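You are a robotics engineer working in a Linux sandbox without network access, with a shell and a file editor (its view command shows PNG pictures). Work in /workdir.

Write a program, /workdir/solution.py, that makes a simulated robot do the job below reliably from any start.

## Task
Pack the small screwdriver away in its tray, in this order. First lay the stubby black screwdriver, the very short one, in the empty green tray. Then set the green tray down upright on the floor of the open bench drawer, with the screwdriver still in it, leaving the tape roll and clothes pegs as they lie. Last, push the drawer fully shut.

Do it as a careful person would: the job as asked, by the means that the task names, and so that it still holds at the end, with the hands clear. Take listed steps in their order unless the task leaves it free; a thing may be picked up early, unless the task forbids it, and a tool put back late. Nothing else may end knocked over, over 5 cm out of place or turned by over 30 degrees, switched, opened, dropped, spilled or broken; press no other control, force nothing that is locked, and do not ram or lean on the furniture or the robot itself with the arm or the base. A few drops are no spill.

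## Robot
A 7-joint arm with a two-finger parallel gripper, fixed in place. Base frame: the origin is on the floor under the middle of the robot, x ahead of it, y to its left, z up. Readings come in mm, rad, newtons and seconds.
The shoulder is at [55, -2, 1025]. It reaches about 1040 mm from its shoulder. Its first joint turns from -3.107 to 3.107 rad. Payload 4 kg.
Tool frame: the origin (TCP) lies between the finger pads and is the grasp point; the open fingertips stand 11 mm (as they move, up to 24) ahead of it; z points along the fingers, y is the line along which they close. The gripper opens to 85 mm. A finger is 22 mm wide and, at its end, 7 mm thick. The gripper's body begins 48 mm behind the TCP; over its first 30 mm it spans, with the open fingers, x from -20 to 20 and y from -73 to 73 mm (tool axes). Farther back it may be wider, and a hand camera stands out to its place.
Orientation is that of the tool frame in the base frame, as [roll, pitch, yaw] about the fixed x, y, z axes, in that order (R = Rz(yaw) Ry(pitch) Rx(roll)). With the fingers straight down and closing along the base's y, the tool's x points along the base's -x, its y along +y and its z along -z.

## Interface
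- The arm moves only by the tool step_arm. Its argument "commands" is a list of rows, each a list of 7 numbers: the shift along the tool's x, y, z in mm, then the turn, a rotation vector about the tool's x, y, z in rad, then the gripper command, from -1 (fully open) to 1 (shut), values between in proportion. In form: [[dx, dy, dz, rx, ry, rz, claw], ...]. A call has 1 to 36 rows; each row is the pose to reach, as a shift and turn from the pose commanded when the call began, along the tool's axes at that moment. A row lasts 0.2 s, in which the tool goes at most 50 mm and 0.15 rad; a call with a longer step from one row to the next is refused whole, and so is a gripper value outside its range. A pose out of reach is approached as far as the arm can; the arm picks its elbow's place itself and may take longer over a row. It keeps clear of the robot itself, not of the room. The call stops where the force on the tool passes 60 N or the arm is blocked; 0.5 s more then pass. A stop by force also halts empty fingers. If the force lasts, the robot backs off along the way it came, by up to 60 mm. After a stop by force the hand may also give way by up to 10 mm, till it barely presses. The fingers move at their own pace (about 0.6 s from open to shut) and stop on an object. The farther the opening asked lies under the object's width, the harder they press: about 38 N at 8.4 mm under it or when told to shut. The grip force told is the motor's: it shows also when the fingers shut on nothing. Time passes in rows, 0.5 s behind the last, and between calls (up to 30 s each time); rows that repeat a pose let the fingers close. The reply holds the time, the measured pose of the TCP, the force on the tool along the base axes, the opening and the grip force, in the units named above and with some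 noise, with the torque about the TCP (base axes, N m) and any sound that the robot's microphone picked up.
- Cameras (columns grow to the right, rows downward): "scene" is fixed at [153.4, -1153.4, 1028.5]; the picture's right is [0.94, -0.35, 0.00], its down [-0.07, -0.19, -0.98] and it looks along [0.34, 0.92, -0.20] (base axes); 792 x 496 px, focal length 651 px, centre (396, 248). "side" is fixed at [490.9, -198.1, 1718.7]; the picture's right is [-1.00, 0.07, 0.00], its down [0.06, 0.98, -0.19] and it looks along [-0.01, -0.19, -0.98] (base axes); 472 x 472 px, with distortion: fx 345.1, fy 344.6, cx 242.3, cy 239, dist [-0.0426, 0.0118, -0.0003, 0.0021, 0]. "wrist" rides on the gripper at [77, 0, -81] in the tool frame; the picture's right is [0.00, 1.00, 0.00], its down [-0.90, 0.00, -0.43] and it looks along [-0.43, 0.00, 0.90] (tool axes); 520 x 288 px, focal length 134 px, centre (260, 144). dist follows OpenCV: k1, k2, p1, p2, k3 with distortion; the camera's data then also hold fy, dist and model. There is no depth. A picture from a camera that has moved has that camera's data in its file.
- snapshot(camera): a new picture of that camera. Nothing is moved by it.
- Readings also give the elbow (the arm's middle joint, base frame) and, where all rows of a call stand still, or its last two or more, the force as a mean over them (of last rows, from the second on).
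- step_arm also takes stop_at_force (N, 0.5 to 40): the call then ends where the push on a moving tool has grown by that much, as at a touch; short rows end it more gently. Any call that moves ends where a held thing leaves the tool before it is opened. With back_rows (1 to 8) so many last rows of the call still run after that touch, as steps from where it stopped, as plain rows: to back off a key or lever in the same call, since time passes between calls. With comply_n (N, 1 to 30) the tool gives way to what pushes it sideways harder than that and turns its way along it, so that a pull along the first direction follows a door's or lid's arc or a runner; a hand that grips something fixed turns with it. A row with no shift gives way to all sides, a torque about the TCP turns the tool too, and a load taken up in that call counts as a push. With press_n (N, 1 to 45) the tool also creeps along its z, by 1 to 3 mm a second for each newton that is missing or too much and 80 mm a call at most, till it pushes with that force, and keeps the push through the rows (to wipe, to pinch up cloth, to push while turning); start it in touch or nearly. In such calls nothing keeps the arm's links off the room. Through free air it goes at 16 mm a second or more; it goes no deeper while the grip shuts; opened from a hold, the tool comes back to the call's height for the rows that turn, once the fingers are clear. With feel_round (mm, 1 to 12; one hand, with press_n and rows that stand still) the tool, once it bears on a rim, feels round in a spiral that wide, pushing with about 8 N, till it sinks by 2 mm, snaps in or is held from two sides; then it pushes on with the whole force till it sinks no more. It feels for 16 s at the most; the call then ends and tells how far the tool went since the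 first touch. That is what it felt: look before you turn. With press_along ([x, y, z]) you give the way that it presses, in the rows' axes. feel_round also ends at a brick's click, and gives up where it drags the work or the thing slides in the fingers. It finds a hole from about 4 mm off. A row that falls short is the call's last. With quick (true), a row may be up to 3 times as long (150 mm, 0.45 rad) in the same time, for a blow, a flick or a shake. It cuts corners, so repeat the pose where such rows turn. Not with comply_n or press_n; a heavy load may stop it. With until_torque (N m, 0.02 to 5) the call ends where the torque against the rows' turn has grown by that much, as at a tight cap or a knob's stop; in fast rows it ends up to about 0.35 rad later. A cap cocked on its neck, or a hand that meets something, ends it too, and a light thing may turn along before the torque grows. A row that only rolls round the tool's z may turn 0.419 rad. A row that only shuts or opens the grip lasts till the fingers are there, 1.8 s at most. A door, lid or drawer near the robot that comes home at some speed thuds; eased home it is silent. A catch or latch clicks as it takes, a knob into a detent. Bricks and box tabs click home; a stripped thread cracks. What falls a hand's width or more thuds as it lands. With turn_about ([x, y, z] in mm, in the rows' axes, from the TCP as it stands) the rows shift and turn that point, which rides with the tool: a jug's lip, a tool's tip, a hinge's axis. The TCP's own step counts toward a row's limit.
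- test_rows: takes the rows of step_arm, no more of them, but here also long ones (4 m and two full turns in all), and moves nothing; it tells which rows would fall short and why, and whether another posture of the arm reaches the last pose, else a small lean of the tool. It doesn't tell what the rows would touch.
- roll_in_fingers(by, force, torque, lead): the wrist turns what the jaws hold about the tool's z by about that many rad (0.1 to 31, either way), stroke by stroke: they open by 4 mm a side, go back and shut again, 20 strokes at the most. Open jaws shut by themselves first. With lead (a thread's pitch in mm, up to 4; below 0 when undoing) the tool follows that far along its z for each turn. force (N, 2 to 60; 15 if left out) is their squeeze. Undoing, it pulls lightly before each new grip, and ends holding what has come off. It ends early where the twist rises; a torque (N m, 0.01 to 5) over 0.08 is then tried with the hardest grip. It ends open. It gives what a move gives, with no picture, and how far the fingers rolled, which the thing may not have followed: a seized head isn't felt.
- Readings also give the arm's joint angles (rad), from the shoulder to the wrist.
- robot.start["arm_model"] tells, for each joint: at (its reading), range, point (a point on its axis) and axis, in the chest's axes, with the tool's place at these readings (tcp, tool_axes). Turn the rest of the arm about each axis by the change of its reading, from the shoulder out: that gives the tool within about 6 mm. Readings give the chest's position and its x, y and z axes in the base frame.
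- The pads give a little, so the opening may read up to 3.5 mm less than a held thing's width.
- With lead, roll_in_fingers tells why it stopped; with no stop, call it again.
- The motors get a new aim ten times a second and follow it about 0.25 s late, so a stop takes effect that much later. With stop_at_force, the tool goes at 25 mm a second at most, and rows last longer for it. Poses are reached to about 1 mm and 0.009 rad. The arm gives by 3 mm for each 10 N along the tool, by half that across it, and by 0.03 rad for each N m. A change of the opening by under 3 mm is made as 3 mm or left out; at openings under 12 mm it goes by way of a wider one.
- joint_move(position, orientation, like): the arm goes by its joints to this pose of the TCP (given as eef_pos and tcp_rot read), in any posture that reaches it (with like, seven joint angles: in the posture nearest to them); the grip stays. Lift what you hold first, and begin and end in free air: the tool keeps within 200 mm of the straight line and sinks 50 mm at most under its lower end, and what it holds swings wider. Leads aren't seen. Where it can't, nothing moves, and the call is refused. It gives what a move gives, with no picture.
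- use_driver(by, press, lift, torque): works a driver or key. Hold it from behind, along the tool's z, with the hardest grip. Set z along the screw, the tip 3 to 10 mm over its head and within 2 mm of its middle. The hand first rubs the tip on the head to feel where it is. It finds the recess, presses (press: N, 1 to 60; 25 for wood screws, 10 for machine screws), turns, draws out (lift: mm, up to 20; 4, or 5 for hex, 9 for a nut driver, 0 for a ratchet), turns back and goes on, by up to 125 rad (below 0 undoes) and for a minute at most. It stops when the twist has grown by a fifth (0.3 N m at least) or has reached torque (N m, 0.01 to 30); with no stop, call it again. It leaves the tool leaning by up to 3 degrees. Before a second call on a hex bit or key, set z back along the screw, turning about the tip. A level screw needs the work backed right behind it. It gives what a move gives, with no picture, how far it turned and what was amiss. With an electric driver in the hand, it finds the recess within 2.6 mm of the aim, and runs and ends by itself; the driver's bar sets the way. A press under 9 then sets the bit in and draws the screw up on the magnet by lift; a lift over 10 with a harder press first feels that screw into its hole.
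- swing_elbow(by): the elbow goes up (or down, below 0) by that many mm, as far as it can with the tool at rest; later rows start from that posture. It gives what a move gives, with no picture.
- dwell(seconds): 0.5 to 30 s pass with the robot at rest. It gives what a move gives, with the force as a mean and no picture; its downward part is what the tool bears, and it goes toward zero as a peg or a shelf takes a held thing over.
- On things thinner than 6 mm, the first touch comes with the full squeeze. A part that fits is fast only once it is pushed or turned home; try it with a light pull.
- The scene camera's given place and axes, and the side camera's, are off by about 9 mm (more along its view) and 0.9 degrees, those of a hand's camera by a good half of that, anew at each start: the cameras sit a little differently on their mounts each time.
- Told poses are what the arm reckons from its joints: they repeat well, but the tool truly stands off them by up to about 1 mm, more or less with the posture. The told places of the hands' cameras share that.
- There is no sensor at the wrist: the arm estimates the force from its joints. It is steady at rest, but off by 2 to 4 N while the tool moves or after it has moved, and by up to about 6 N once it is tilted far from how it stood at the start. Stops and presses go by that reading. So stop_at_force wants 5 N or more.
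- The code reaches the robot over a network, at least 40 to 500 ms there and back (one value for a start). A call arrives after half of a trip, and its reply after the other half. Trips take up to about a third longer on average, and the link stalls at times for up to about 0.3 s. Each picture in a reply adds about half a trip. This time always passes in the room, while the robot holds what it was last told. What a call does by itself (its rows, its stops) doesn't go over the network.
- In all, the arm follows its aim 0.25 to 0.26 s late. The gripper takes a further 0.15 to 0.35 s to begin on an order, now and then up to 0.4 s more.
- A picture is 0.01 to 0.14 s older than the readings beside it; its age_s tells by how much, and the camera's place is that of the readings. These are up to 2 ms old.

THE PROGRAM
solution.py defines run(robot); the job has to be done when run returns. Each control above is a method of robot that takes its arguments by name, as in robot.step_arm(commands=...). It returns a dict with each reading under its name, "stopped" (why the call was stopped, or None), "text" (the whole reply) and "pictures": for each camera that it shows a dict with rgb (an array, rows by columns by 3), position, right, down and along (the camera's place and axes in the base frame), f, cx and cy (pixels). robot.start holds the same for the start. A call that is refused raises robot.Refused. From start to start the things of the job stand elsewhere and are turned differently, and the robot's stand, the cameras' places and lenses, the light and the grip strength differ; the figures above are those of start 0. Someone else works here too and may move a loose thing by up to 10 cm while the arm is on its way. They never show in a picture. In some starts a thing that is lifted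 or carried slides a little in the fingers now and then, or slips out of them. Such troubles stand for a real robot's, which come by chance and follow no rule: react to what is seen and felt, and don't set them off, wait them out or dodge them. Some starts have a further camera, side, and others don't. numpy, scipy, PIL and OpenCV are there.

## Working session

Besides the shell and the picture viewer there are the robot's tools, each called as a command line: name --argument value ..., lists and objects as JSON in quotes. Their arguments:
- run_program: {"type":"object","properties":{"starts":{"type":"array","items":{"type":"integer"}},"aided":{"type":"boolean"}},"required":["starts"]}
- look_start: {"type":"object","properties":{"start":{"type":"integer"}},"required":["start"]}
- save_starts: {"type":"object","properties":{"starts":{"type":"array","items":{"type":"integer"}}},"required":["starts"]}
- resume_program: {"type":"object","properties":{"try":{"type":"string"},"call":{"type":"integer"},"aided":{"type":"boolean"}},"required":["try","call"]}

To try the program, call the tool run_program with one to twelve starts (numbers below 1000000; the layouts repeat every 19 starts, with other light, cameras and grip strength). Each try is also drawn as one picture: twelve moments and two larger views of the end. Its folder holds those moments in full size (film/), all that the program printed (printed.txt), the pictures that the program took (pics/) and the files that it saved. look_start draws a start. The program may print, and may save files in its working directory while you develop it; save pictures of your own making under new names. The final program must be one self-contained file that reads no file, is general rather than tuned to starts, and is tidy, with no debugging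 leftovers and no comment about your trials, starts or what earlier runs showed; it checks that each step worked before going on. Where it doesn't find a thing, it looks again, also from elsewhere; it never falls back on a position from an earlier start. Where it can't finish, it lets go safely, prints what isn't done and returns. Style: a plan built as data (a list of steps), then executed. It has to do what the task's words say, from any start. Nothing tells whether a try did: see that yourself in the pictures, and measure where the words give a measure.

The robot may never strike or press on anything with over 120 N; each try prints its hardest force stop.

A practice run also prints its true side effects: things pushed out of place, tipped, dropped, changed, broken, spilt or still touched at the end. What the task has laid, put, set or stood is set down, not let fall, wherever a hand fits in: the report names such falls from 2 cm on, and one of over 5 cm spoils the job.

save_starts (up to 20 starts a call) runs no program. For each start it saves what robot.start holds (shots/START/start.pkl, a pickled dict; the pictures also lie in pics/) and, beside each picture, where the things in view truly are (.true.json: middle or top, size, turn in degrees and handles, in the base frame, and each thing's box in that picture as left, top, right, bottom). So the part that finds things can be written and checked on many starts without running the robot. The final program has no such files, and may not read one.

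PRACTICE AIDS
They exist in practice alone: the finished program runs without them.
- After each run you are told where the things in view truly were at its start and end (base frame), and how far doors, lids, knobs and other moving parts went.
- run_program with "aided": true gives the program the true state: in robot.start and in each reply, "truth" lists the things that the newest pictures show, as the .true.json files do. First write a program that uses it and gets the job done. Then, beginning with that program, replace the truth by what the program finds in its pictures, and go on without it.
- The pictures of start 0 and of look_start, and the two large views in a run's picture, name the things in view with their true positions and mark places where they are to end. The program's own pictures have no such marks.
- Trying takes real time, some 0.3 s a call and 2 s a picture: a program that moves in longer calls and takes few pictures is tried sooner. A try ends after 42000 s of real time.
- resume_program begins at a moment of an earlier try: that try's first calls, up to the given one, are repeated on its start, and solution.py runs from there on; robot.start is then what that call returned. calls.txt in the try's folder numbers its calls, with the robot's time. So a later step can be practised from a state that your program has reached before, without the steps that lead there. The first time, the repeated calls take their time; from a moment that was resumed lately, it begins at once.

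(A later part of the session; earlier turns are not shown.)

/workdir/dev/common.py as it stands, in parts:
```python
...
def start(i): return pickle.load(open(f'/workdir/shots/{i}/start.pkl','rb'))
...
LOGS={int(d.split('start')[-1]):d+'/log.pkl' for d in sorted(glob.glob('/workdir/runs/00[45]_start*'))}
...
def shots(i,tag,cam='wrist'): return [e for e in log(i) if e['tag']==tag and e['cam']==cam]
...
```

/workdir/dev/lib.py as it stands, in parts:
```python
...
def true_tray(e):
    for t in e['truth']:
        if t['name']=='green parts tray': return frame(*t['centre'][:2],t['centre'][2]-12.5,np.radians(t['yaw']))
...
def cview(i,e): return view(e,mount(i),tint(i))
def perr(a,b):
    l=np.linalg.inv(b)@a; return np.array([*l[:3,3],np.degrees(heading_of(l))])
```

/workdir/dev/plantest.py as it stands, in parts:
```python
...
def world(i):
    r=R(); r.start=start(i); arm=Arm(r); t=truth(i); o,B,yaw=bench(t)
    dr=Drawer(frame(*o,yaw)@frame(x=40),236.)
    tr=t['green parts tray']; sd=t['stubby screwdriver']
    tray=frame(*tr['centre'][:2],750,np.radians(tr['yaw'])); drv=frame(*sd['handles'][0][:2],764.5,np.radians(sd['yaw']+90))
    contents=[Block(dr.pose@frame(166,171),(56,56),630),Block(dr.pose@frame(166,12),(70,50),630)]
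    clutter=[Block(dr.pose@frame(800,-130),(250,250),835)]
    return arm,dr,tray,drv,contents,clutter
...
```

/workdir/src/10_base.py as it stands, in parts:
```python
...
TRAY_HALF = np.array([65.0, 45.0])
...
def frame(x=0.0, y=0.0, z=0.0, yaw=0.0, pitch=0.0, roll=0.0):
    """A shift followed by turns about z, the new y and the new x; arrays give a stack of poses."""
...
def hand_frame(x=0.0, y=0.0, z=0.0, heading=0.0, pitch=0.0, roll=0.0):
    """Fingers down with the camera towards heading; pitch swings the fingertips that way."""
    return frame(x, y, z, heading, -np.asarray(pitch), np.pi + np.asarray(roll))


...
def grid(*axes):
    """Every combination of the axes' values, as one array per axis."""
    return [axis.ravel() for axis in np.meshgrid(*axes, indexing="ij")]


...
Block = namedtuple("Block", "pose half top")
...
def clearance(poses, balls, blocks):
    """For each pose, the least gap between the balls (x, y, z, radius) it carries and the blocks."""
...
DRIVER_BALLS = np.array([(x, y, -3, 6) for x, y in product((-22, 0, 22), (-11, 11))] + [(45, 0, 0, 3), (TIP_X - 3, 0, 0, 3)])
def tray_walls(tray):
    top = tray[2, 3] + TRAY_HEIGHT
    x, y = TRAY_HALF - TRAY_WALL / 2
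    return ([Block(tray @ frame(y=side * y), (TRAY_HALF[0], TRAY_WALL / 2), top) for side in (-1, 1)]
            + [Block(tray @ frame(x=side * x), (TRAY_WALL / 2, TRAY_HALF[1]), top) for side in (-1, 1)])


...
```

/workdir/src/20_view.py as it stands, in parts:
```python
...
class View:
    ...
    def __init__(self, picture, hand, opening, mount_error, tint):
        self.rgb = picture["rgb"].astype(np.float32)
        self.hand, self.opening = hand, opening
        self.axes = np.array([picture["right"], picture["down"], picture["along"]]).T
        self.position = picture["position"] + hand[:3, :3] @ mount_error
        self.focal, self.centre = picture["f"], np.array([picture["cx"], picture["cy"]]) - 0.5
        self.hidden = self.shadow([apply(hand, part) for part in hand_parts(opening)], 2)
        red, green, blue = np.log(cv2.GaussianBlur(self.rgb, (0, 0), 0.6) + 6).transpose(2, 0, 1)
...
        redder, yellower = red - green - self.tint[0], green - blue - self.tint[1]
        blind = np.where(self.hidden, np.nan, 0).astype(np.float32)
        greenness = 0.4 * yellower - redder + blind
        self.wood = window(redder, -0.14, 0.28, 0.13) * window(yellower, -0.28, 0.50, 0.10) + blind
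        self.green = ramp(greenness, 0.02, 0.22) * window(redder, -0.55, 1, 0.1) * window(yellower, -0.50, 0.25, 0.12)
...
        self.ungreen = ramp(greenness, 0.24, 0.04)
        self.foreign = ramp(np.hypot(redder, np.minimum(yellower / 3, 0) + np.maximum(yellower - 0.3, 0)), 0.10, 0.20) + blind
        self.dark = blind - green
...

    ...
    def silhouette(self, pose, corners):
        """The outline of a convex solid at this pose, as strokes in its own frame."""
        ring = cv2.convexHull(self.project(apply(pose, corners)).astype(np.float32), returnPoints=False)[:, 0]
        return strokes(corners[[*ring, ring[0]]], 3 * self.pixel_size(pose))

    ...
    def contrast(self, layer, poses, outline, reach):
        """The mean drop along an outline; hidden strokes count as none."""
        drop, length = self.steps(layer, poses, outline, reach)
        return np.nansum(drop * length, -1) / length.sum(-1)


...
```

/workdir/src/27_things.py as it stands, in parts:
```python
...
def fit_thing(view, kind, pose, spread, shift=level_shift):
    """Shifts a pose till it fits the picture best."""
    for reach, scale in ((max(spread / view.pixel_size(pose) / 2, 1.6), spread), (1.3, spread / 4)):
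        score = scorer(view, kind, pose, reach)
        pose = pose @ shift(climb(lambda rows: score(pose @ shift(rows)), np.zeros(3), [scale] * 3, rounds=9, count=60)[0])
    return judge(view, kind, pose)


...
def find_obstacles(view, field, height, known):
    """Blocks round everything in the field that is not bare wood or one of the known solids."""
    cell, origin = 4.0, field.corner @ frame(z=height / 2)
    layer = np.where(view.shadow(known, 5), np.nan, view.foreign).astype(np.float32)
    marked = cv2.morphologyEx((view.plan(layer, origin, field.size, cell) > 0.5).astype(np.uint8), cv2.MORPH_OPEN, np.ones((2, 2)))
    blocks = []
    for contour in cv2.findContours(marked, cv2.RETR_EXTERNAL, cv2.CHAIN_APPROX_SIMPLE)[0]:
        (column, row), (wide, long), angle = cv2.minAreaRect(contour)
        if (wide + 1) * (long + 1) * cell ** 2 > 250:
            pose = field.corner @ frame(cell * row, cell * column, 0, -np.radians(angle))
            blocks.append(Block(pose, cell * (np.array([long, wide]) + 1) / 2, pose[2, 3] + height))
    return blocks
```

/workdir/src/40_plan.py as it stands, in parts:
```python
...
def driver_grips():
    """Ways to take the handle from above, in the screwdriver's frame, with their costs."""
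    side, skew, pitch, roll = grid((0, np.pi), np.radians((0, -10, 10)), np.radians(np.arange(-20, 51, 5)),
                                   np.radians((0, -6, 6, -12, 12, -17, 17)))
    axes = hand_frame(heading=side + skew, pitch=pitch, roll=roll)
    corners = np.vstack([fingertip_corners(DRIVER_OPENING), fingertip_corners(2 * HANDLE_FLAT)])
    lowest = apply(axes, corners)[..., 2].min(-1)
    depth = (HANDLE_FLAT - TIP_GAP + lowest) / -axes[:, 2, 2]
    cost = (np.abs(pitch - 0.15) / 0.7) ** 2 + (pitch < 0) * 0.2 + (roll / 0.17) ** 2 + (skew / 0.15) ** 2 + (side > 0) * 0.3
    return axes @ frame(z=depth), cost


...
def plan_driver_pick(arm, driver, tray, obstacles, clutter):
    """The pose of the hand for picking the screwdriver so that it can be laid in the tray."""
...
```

View /workdir/dev/a.png

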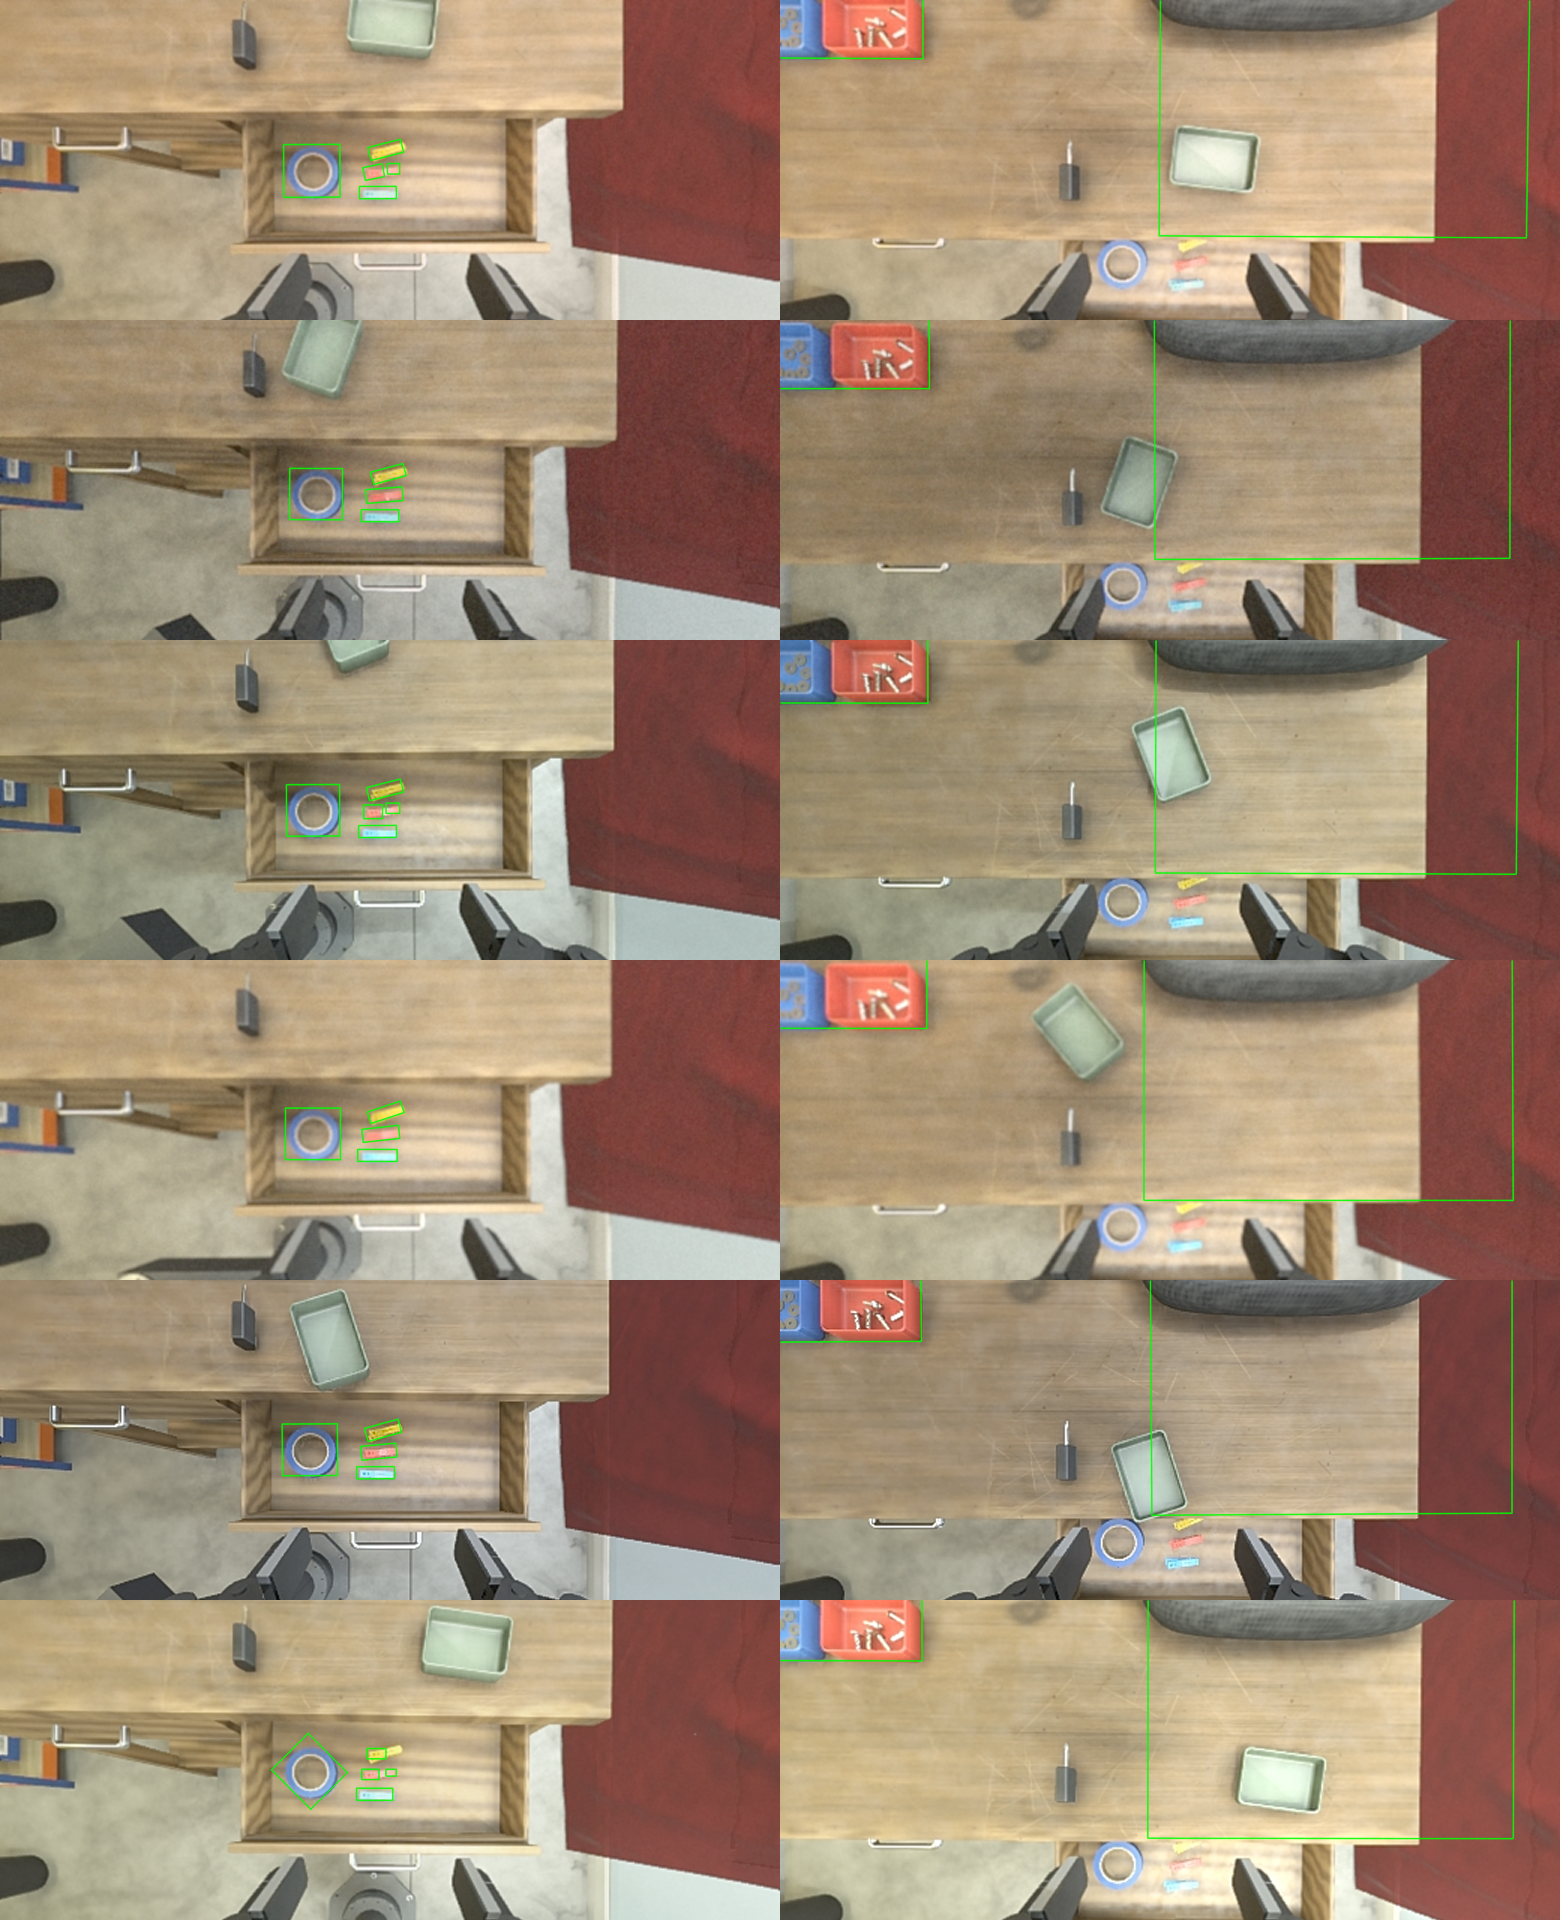

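```bash
cd /workdir && cat dev/plantest2.py && python - <<'E'
s=open('src/27_things.py').read()
s=s.replace("    blocks = []\n    for contour","    marked[::TILE], marked[:, ::TILE] = 0, 0\n    blocks = []\n    for contour").replace("::TILE]","::45]").replace("[::TILE]","[::45]")
s=s.replace('''    """Blocks round everything in the field that is not bare wood or one of the known solids."""''','''    """Blocks round all in the field that is neither bare wood nor a known solid; large patches go piece by piece."""''')
open('src/27_things.py','w').write(s)
s=open('src/20_view.py').read()
s=s.replace("np.maximum(yellower - 0.3, 0)), 0.10, 0.20)","np.maximum(yellower - 0.13, 0)), 0.08, 0.18)")
open('src/20_view.py','w').write(s)
s=open('src/40_plan.py').read()
a=s.index("    side, skew, pitch, roll = grid"); b=s.index("    corners = np.vstack")
s=s[:a]+'''    side, pitch, roll = grid((0, np.pi), np.radians(np.arange(-20, 56, 5)), np.radians((0, -6, 6, -12, 12, -17, 17, -22, 22)))
    axes = frame(roll=roll) @ hand_frame(heading=side, pitch=pitch)
'''+s[b:]
s=s.replace(" + (skew / 0.15) ** 2 + (side > 0)"," + (side > 0)")
open('src/40_plan.py','w').write(s)
E
cd dev; cat > t_shift.py <<'E'
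from plantest import *
bad=0;n=0
for i in range(19):
    arm,dr,tray,drv,contents,clutter=world(i); out=[]
    for a in np.radians(np.arange(0,360,45)):
      for dy in (0,0.25,-0.25):
        d=frame(100*np.cos(a),100*np.sin(a))@drv@frame(yaw=dy)
        if (np.linalg.inv(dr.pose)@d)[0,3]<265 or clearance(d,DRIVER_BALLS,[Block(tray,TRAY_HALF,775)])<5: continue
        p,c=plan_driver_pick(arm,d,tray,tray_walls(tray),clutter); n+=1
        if p is None: bad+=1; out.append((int(np.hypot(*d[:2,3])),int(clearance(d,DRIVER_BALLS,[Block(tray,TRAY_HALF,775)]))))
    print(i,int(np.hypot(*drv[:2,3])),out)
print(bad,n)
E
time python t_shift.py
```

```text
from plantest import *
rng=np.random.default_rng(0)
for i in range(19):
    arm,dr,tray,drv,contents,clutter=world(i)
    for which in 'dt':
      bad=0;n=0;cs=[]
      for a in np.arange(0,360,45):
        sh=frame(100*np.cos(np.radians(a)),100*np.sin(np.radians(a)))
        d2,t2=(sh@drv,tray) if which=='d' else (drv,sh@tray)
        u=(np.linalg.inv(dr.pose)@(d2 if which=='d' else t2))[0,3]
        if u<dr.edge+(20 if which=='d' else 45): continue
        if clearance(t2,TRAY_BALLS+[0,0,5,0],clutter+driver_blocks(d2))<5: continue
        s=solve(arm,dr,t2,d2,contents,clutter); n+=1
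        if 'NO' in s: bad+=1; print('   ',i,which,a,round(np.hypot(*((d2 if which=='d' else t2)[:2,3]-[60,0]))),s[:150])
      print(i,which,bad,n)
0 649 []
1 649 []
2 747 []
3 758 []
4 697 []
5 697 []
6 876 [(975, 408)]
7 649 []
8 662 []
9 649 []
10 711 []
11 875 []
12 639 []
13 649 []
14 689 []
15 697 []
16 689 []
17 697 []
18 796 []
1 248
real	0m9.376s
user	0m9.485s
sys	0m0.080s
```

```bash
cd /workdir/dev && cat > t_trayhull.py <<'E'
from lib import *
from scipy.optimize import minimize
V=[]
for i in sorted(LOGS)[1:]:
  for tag in ('loaded tray','tray hover','tray down','driver over tray','driver in tray'):
    e=shots(i,tag)[-1]; v=cview(i,e); T=true_tray(e); T[2,3]=750
    s=fit_thing(v,TRAY,T,4.)
    V.append((v,s.pose,tag,s,perr(s.pose,T)))
for tag in ('driver over tray','driver in tray'):
    print(np.array([[*e[[0,1,3]],100*s.match,100*s.seen] for v,P,t,s,e in V if t==tag]).T.round().astype(int))
def rim(h,inset,c):
    arc=np.linspace(0,np.pi/2,4)
    return np.c_[np.vstack([(TRAY_HALF-inset-c)*sg+c*np.c_[np.cos(arc+q*np.pi/2),np.sin(arc+q*np.pi/2)] for q,sg in enumerate(((1,1),(-1,1),(-1,-1),(1,-1)))]),np.full(16,h)]
hull=lambda p:np.vstack([rim(25,p[0],p[1]),rim(p[4],p[2],p[3])])
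f=lambda p:-np.mean([v.contrast(v.green,P,v.silhouette(P,hull(p)),1.2) for v,P,*_ in V])
p=np.array([0,9,0,9,0.]); r=minimize(f,p,method='Nelder-Mead',options=dict(maxfev=200,initial_simplex=p+np.vstack([np.zeros(5),np.eye(5)]))); print(r.x,f(p),r.fun)
print([round(start(i)['joint angles'][6],1) for i in range(38)])
L=pickle.load(open('../runs/003_start0/survey.pkl','rb')); print(L[0][2].keys())
E
python t_trayhull.py; grep -n -i "left the tool" -A3 ../runs/004_start0/printed.txt | cut -c1-420 | head -8
```

```text
[[ 0  0 -1  1 -1  0 -2  0  0  1  2  1  1]
 [ 1  1  1 -1  1  1  1 -1  0  1  0  1  0]
 [ 0  0  0  0 -2 -2  1  0  1 -1 -1  0 -1]
 [90 94 95 89 99 99 89 96 94 91 98 90 73]
 [71 67 70 74 61 58 69 67 69 73 61 74 76]]
[[  0   1   0   0  -1  -1  -1   1  -1   1   2   0   2]
 [  1   1   1  -1   1   0   1   0   0   0   0   1  -1]
 [  0   0   0   0   0  -1   1   1   1  -1   0   0  -1]
 [ 97  98 100  99 100  99 100 100  94 100 100 100  95]
 [ 74  71  68  76  69  60  73  62  66  65  68  67  74]]
[0.1 9.6 0.  9.7 0.3] -0.4542086630382576 -0.4564440678222778
[-1.9, 2.4, 2.2, 2.4, 2.0, 2.7, 1.8, 1.7, -2.4, 1.8, -2.5, -2.3, 2.4, 1.1, 2.6, -2.7, -2.0, 2.3, 2.2, -1.6, 1.7, -2.5, -2.8, 2.1, -2.4, 2.7, 2.3, 2.2, 2.2, -2.4, -2.5, 2.4, 1.6, 2.3, 2.0, -2.5, 2.5, 2.4]
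dict_keys(['stopped', 'text', 'taken', 'truth', 'pictures'])
16:   t29.9 n4 err [-0.2 -0.3 -0. ] F [1.2, 1.1, 0.0] w 0.0 29.9 q [-0.4  0.8 -0.2  1.7  0.3  0.2 -0. ] stopped in row 4: the held thing left the tool; the commanded pose is now the measured one ['heard: thud', 'stopped in row 4: the held thing left the tool; the commanded pose is now the measured one']
17:SETBACK a move ended early (stopped in row 4: the held thing left the tool; the commanded pose is now the measured one)
```

```bash
cd /workdir && ls -la src dev && cat src/10_base.py src/20_view.py
```

```text
dev:
total 28036
drwxr-xr-x 2 agent agent    4096 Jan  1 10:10 .
drwxr-xr-x 8 agent agent    4096 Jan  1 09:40 ..
-rw-r--r-- 1 agent agent 3741898 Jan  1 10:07 a.png
-rw-r--r-- 1 agent agent    6037 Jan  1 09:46 aided_job.py
-rw-r--r-- 1 agent agent    1026 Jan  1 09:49 alog.py
-rw-r--r-- 1 agent agent 2575829 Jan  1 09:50 b.png
-rw-r--r-- 1 agent agent    1948 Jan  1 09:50 common.py
-rw-r--r-- 1 agent agent    1688 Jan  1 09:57 lib.py
-rw-r--r-- 1 agent agent     225 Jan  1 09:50 look1.py
-rw-r--r-- 1 agent agent     423 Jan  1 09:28 mont.py
-rw-r--r-- 1 agent agent    1902 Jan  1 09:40 plantest.py
-rw-r--r-- 1 agent agent     740 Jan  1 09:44 plantest2.py
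-rw-r--r-- 1 agent agent 3521719 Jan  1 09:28 scene0.png
-rw-r--r-- 1 agent agent 3521462 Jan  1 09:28 scene1.png
-rw-r--r-- 1 agent agent 4080393 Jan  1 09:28 scene2.png
-rw-r--r-- 1 agent agent 4244778 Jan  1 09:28 side0.png
-rw-r--r-- 1 agent agent 2486992 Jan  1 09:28 side1.png
-rw-r--r-- 1 agent agent    1176 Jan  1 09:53 t_col.py
-rw-r--r-- 1 agent agent    1777 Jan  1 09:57 t_dims.py
-rw-r--r-- 1 agent agent     486 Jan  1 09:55 t_drawer.py
-rw-r--r-- 1 agent agent     655 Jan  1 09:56 t_fit.py
-rw-r--r-- 1 agent agent     474 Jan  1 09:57 t_hand.py
-rw-r--r-- 1 agent agent     924 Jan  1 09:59 t_handle.py
-rw-r--r-- 1 agent agent    1133 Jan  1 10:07 t_held.py
-rw-r--r-- 1 agent agent     642 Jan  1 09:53 t_mount.py
-rw-r--r-- 1 agent agent    1505 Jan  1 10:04 t_search.py
-rw-r--r-- 1 agent agent     619 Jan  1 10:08 t_shift.py
-rw-r--r-- 1 agent agent    1169 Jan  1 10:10 t_trayhull.py
-rw-r--r-- 1 agent agent    1195 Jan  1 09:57 t_true.py
-rw-r--r-- 1 agent agent    1624 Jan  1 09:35 tri.py
-rw-r--r-- 1 agent agent    1242 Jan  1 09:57 truemount.pkl
-rw-r--r-- 1 agent agent    1001 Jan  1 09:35 wire.py
-rw-r--r-- 1 agent agent 4414771 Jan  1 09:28 wrist.png

src:
total 52
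drwxr-xr-x 2 agent agent 4096 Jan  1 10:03 .
drwxr-xr-x 8 agent agent 4096 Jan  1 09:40 ..
-rw-r--r-- 1 agent agent 7373 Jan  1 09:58 10_base.py
-rw-r--r-- 1 agent agent 7339 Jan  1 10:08 20_view.py
-rw-r--r-- 1 agent agent 3172 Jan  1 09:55 25_find.py
-rw-r--r-- 1 agent agent 6562 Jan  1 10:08 27_things.py
-rw-r--r-- 1 agent agent 4663 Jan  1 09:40 30_arm.py
-rw-r--r-- 1 agent agent 7411 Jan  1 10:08 40_plan.py
"""Lays the stubby screwdriver in the green tray, sets the tray in the drawer, shuts the drawer.

Lengths are in mm and angles in rad; a pose is a 4 x 4 matrix in the base frame.
"""
from collections import namedtuple
from itertools import product

import cv2
import numpy as np
from scipy.spatial.transform import Rotation

# The bench and its drawer. Drawer frame: origin on the ground under the middle of the
# drawer's face, x into the bench, y to the left.
BENCH_Z = 750.0
BENCH_OVERHANG = 14.0
DRAWER_FLOOR_Z = 600.0
FACE_HALF, FACE_THICK, FACE_TOP_Z = 285.0, 18.0, 715.0
WALL_INNER, WALL_OUTER, WALL_FRONT, WALL_TOP_Z = 268.0, 282.0, 30.0, 686.0
PULL_OUT, PULL_HALF, PULL_Z = 40.0, 66.0, 655.0

# Tray frame: origin in the middle of its underside, x along its length.
TRAY_HALF = np.array([65.0, 45.0])
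TRAY_HEIGHT, TRAY_WALL, TRAY_CORNER = 25.0, 3.0, 9.0

# Screwdriver frame: origin in the middle of its six-sided handle, x towards the tip.
HANDLE_HALF, HANDLE_RADIUS, HANDLE_FLAT = 27.5, 17.0, 14.5
TIP_X = 67.5

# The hand.
FULL_OPENING = 85.0
FINGER_HALF, FINGER_THICK = 11.0, 7.0


class Setback(Exception):
    """An attempt did not work out; the step may be tried anew."""


# ---------------------------------------------------------------- geometry

def frame(x=0.0, y=0.0, z=0.0, yaw=0.0, pitch=0.0, roll=0.0):
    """A shift followed by turns about z, the new y and the new x; arrays give a stack of poses."""
    x, y, z, yaw, pitch, roll = np.broadcast_arrays(x, y, z, yaw, pitch, roll)
    angles = np.stack([yaw, pitch, roll], -1).reshape(-1, 3)
    pose = np.zeros(x.shape + (4, 4))
    pose[..., :3, :3] = Rotation.from_euler("ZYX", angles).as_matrix().reshape(x.shape + (3, 3))
    pose[..., :, 3] = np.stack([x, y, z, np.ones(x.shape)], -1)
    return pose


def hand_frame(x=0.0, y=0.0, z=0.0, heading=0.0, pitch=0.0, roll=0.0):
    """Fingers down with the camera towards heading; pitch swings the fingertips that way."""
    return frame(x, y, z, heading, -np.asarray(pitch), np.pi + np.asarray(roll))


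def apply(pose, points):
    """The points (n x 3) carried by a pose or by each of a stack of poses."""
    return np.asarray(points, float) @ np.swapaxes(pose[..., :3, :3], -1, -2) + pose[..., None, :3, 3]


def raised(pose, height):
    return frame(z=height) @ pose


def heading_of(pose):
    return np.arctan2(pose[..., 1, 0], pose[..., 0, 0])


def wrap(angle):
    return (angle + np.pi) % (2 * np.pi) - np.pi


def grid(*axes):
    """Every combination of the axes' values, as one array per axis."""
    return [axis.ravel() for axis in np.meshgrid(*axes, indexing="ij")]


def mismatch(first, second, points):
    """How far the points lie apart, at most, under two poses."""
    return np.linalg.norm(apply(first, points) - apply(second, points), axis=-1).max()


Block = namedtuple("Block", "pose half top")
Block.__doc__ = "An upright obstacle: its pose, its half sizes in plan and the height of its top."


def clearance(poses, balls, blocks):
    """For each pose, the least gap between the balls (x, y, z, radius) it carries and the blocks."""
    centres = apply(poses, balls[:, :3])
    gap = np.full(centres.shape[:-2], 1000.0)
    for block in blocks:
        local = (centres - block.pose[:3, 3]) @ block.pose[:3, :3]
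        excess = np.concatenate([np.abs(local[..., :2]) - block.half, centres[..., 2:] - block.top], -1)
        distance = np.linalg.norm(np.maximum(excess, 0), axis=-1) + np.minimum(excess.max(-1), 0)
        gap = np.minimum(gap, (distance - balls[:, 3]).min(-1))
    return gap


def shortfall(gap, wanted):
    """A cost that is 0 for a gap as wide as wanted and 1 for no gap at all."""
    return (np.maximum(wanted - gap, 0) / wanted) ** 2


# ---------------------------------------------------------------- shapes

def tip_reach(opening):
    """How far the fingertips stand ahead of the TCP: they swing on links as the jaws move."""
    return np.sqrt(57.15 ** 2 - (opening / 2 - 5) ** 2) - 32.9


def fingertip_corners(opening):
    return np.array([(x, side * (opening / 2 + out), tip_reach(opening))
                     for x, side, out in product((-FINGER_HALF, FINGER_HALF), (-1, 1), (0, FINGER_THICK))])


def finger_balls(opening):
    tip, pad = tip_reach(opening), opening / 2
    return np.array([(x, side * (pad + radius), tip - back, radius)
                     for x, side, (back, radius) in product((-7.5, 0, 7.5), (-1, 1), ((3.5, 3.5), (12, 4.5), (21, 5), (30, 6)))])


def body_balls(opening):
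    """The hand behind its fingers: linkage, housing, wrist, camera and brackets."""
    tip, pad = tip_reach(opening), opening / 2
    balls = [(0, 0, -z, 42 + z / 50) for z in range(110, 320, 40)]
    balls += [(87, 0, -97, 22), (55, 0, -115, 14), (-46, 0, -90, 17), (-46, 0, -110, 17)]
    for side in (-1, 1):
        balls += [(x, side * (pad + 17), tip - 48, 13) for x in (-7, 7)]
        balls += [(0, side * (pad / 2 + 32), tip - 66, 17), (0, side * (48 + pad / 6), -64, 18),
                  (0, side * 22, -72, 24), (66, side * 28, -148, 27)]
    return np.array(balls, float)


def hand_balls(opening):
    return np.vstack([finger_balls(opening), body_balls(opening)])


def tray_rim(height, inset=0.0):
    """The tray's outline at a height, corners rounded."""
    arc = np.linspace(0, np.pi / 2, 4)
    points = []
    for quarter, signs in enumerate(((1, 1), (-1, 1), (-1, -1), (1, -1))):
        turn = arc + quarter * np.pi / 2
        points.append((TRAY_HALF - TRAY_CORNER) * signs + (TRAY_CORNER - inset) * np.c_[np.cos(turn), np.sin(turn)])
    return np.c_[np.vstack(points), np.full(16, height)]


TRAY_HULL = np.vstack([tray_rim(0), tray_rim(TRAY_HEIGHT)])
TRAY_BALLS = np.array([(x, y, 0, 0) for x, y in product(np.linspace(-65, 65, 7), np.linspace(-45, 45, 5))
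                       if abs(x) == 65 or abs(y) == 45])
HANDLE_HULL = np.array([(x, HANDLE_RADIUS * np.cos(turn), HANDLE_RADIUS * np.sin(turn))
                        for x, turn in product((-HANDLE_HALF, HANDLE_HALF), np.arange(6) * np.pi / 3)])
DRIVER_BALLS = np.array([(x, y, -3, 6) for x, y in product((-22, 0, 22), (-11, 11))] + [(45, 0, 0, 3), (TIP_X - 3, 0, 0, 3)])


def tray_walls(tray):
    top = tray[2, 3] + TRAY_HEIGHT
    x, y = TRAY_HALF - TRAY_WALL / 2
    return ([Block(tray @ frame(y=side * y), (TRAY_HALF[0], TRAY_WALL / 2), top) for side in (-1, 1)]
            + [Block(tray @ frame(x=side * x), (TRAY_WALL / 2, TRAY_HALF[1]), top) for side in (-1, 1)])


def driver_blocks(driver):
    level = frame(*driver[:3, 3], yaw=heading_of(driver))
    return [Block(level, (HANDLE_HALF, HANDLE_RADIUS), driver[2, 3] + HANDLE_FLAT),
            Block(level @ frame(x=(HANDLE_HALF + TIP_X) / 2), ((TIP_X - HANDLE_HALF) / 2, 3), driver[2, 3] + 3)]


class Drawer(namedtuple("Drawer", "pose edge")):
    """The drawer's frame, and the x at which the bench top begins in it."""

    def bench(self):
        return Block(self.pose @ frame(x=self.edge + 400), (400, 1000), BENCH_Z)

    def walls(self):
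        middle = (WALL_INNER + WALL_OUTER) / 2
        return [Block(self.pose @ frame(x=FACE_THICK / 2), (FACE_THICK / 2, FACE_HALF), FACE_TOP_Z),
                Block(self.pose @ frame(x=WALL_FRONT / 2), (WALL_FRONT / 2, WALL_OUTER), WALL_TOP_Z),
                *[Block(self.pose @ frame(200, side * middle), (200, WALL_OUTER - middle), WALL_TOP_Z) for side in (-1, 1)]]


# ---------------------------------------------------------------- pictures

def climb(score, start, spread, rounds=14, count=100):
    """Maximises a score of rows of numbers by sampling ever closer round the best row so far."""
    random = np.random.default_rng(0)
    best, spread = np.array(start, float), np.array(spread, float)
    for _ in range(rounds):
        rows = np.vstack([best, best + random.normal(size=(count, len(best))) * spread])
        values = score(rows)
        best, spread = rows[values.argmax()], spread * 0.72
    return best, values.max()


def ramp(value, zero, one):
    return np.clip((value - zero) / (one - zero), 0, 1)


def window(value, low, high, flank):
    return ramp(value, low, low + flank) * ramp(value, high, high - flank)


def wood_tint(redness, yellowness):
    """The colour of the wood in this light: the reddest of the common brownish colours."""
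    brownish = (yellowness > 0.1) & (yellowness < 0.5)
    levels = np.arange(0.0, 0.36, 0.01)
    shares = np.array([np.mean(brownish & (np.abs(redness - level) < 0.02)) for level in levels])
    peaks = (shares > 0.03) & (shares >= cv2.dilate(shares, np.ones(7))[:, 0])
    wood = brownish & (np.abs(redness - levels[peaks].max(initial=0.0)) < 0.04)
    return (np.median(redness[wood]), np.median(yellowness[wood])) if wood.any() else (0.15, 0.28)


def strokes(corners, step):
    """A line through the corners, cut into short strokes (n x 2 x 3)."""
    pieces = []
    for first, last in zip(corners[:-1], corners[1:]):
        points = np.linspace(first, last, int(np.linalg.norm(np.subtract(last, first)) / step) + 2)
        pieces.append(np.stack([points[:-1], points[1:]], 1))
    return np.vstack(pieces)


def hand_parts(opening):
    """Convex pieces of the hand that its own camera sees."""
    tip, pad = tip_reach(opening), opening / 2
    finger = [(11, pad, tip), (11, pad + 7, tip), (8, pad + 14, tip - 8), (8, pad + 15, tip - 38), (11, pad, tip - 38)]
    links = [(19, pad + 1, tip - 43), (15, pad + 11, tip - 37), (14, pad + 30, tip - 45), (20, 7, -80), (14, 74, -90)]
    palm = [(20, 16, -48), (20, -16, -48), (30, 42, -78), (30, -42, -78)]
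    return [np.array([(front * x, side * y, z) for x, y, z in part for front in (-1, 1)], float)
            for part in (finger, links, palm) for side in (-1, 1)]


def pad_outline(opening):
    """The edges with which the two finger pads stand out in the hand's camera."""
    tip, pad = tip_reach(opening), opening / 2
    corners = np.array([(11, pad + 7, tip - 8), (11, pad + 7, tip), (11, pad, tip), (-11, pad, tip), (-11, pad, tip - 30)])
    return np.vstack([strokes(corners[::-1], 1.5), strokes(corners * (1, -1, 1), 1.5)])


class View:
    """A picture of the hand's camera. Outlines run clockwise in it; what the hand hides is NaN."""

    def __init__(self, picture, hand, opening, mount_error, tint):
        self.rgb = picture["rgb"].astype(np.float32)
        self.hand, self.opening = hand, opening
        self.axes = np.array([picture["right"], picture["down"], picture["along"]]).T
        self.position = picture["position"] + hand[:3, :3] @ mount_error
        self.focal, self.centre = picture["f"], np.array([picture["cx"], picture["cy"]]) - 0.5
        self.hidden = self.shadow([apply(hand, part) for part in hand_parts(opening)], 2)
        red, green, blue = np.log(cv2.GaussianBlur(self.rgb, (0, 0), 0.6) + 6).transpose(2, 0, 1)
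        self.tint = tint or wood_tint((red - green)[~self.hidden], (green - blue)[~self.hidden])
        redder, yellower = red - green - self.tint[0], green - blue - self.tint[1]
        blind = np.where(self.hidden, np.nan, 0).astype(np.float32)
        greenness = 0.4 * yellower - redder + blind
        self.wood = window(redder, -0.14, 0.28, 0.13) * window(yellower, -0.28, 0.50, 0.10) + blind
        self.green = ramp(greenness, 0.02, 0.22) * window(redder, -0.55, 1, 0.1) * window(yellower, -0.50, 0.25, 0.12)
        self.grey = window(redder, -0.40, -0.03, 0.11) * ramp(yellower, -0.01, -0.14) * ramp(greenness, 0.24, 0.16)
        self.ungreen = ramp(greenness, 0.24, 0.04)
        self.foreign = ramp(np.hypot(redder, np.minimum(yellower / 3, 0) + np.maximum(yellower - 0.13, 0)), 0.08, 0.18) + blind
        self.dark = blind - green
        self.thin = blind + np.abs(blue - np.log(cv2.medianBlur(picture["rgb"][..., 2].copy(), 17) + np.float32(6)))

    def project(self, points):
        local = (points - self.position) @ self.axes
        return self.centre + self.focal * local[..., :2] / np.maximum(local[..., 2:], 1.0)

    def pixel_size(self, pose):
        return np.linalg.norm(pose[:3, 3] - self.position) / self.focal

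    def shadow(self, solids, margin):
        """The pixels behind these convex solids."""
        mask = np.zeros(self.rgb.shape[:2], np.uint8)
        for corners in solids:
            cv2.fillConvexPoly(mask, cv2.convexHull(np.round(self.project(corners)).astype(np.int32)), 1)
        return cv2.dilate(mask, cv2.getStructuringElement(cv2.MORPH_ELLIPSE, (2 * margin + 1,) * 2)) > 0

    @staticmethod
    def sample(layer, pixels):
        where = pixels.reshape(-1, pixels.shape[-2], 2).astype(np.float32)
        return cv2.remap(layer, where, None, cv2.INTER_LINEAR, borderValue=np.nan).reshape(pixels.shape[:-1])

    def plan(self, layer, origin, size, cell):
        """The layer as seen from straight above, on a level field that has its corner at origin; rows run along x."""
        x, y = np.meshgrid(*(np.arange(0, length, cell) for length in size), indexing="ij")
        return self.sample(layer, self.project(apply(origin, np.stack([x, y, 0 * x], -1))))

    def silhouette(self, pose, corners):
        """The outline of a convex solid at this pose, as strokes in its own frame."""
        ring = cv2.convexHull(self.project(apply(pose, corners)).astype(np.float32), returnPoints=False)[:, 0]
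        return strokes(corners[[*ring, ring[0]]], 3 * self.pixel_size(pose))

    def steps(self, layer, poses, outline, reach):
        """For each pose, how far the layer drops across each stroke from within to without; and its length."""
        first, last = (self.project(apply(poses, outline[:, end])) for end in (0, 1))
        along = last - first
        length = np.linalg.norm(along, axis=-1) + 1e-6
        inward = reach * along[..., ::-1] * (-1, 1) / length[..., None]
        middle = (first + last) / 2
        return self.sample(layer, middle + inward) - self.sample(layer, middle - inward), length

    def contrast(self, layer, poses, outline, reach):
        """The mean drop along an outline; hidden strokes count as none."""
        drop, length = self.steps(layer, poses, outline, reach)
        return np.nansum(drop * length, -1) / length.sum(-1)


def find_mount_error(views):
    """By how much the hand's camera sits off its told place, from where the open fingers show."""
    light = np.sqrt(np.max([view.rgb.max(-1) for view in views], axis=0))
    dark = cv2.GaussianBlur(-np.minimum(light, np.percentile(light, 50)), (0, 0), 0.6)
    view, outline = views[0], pad_outline(views[0].opening)
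    error = np.zeros(3)
    for reach, spread in ((3.0, 5.0), (1.2, 1.5)):
        error, _ = climb(lambda rows: view.contrast(dark, view.hand @ frame(*-rows.T), outline, reach), error, [spread] * 3, count=300)
    return error
```

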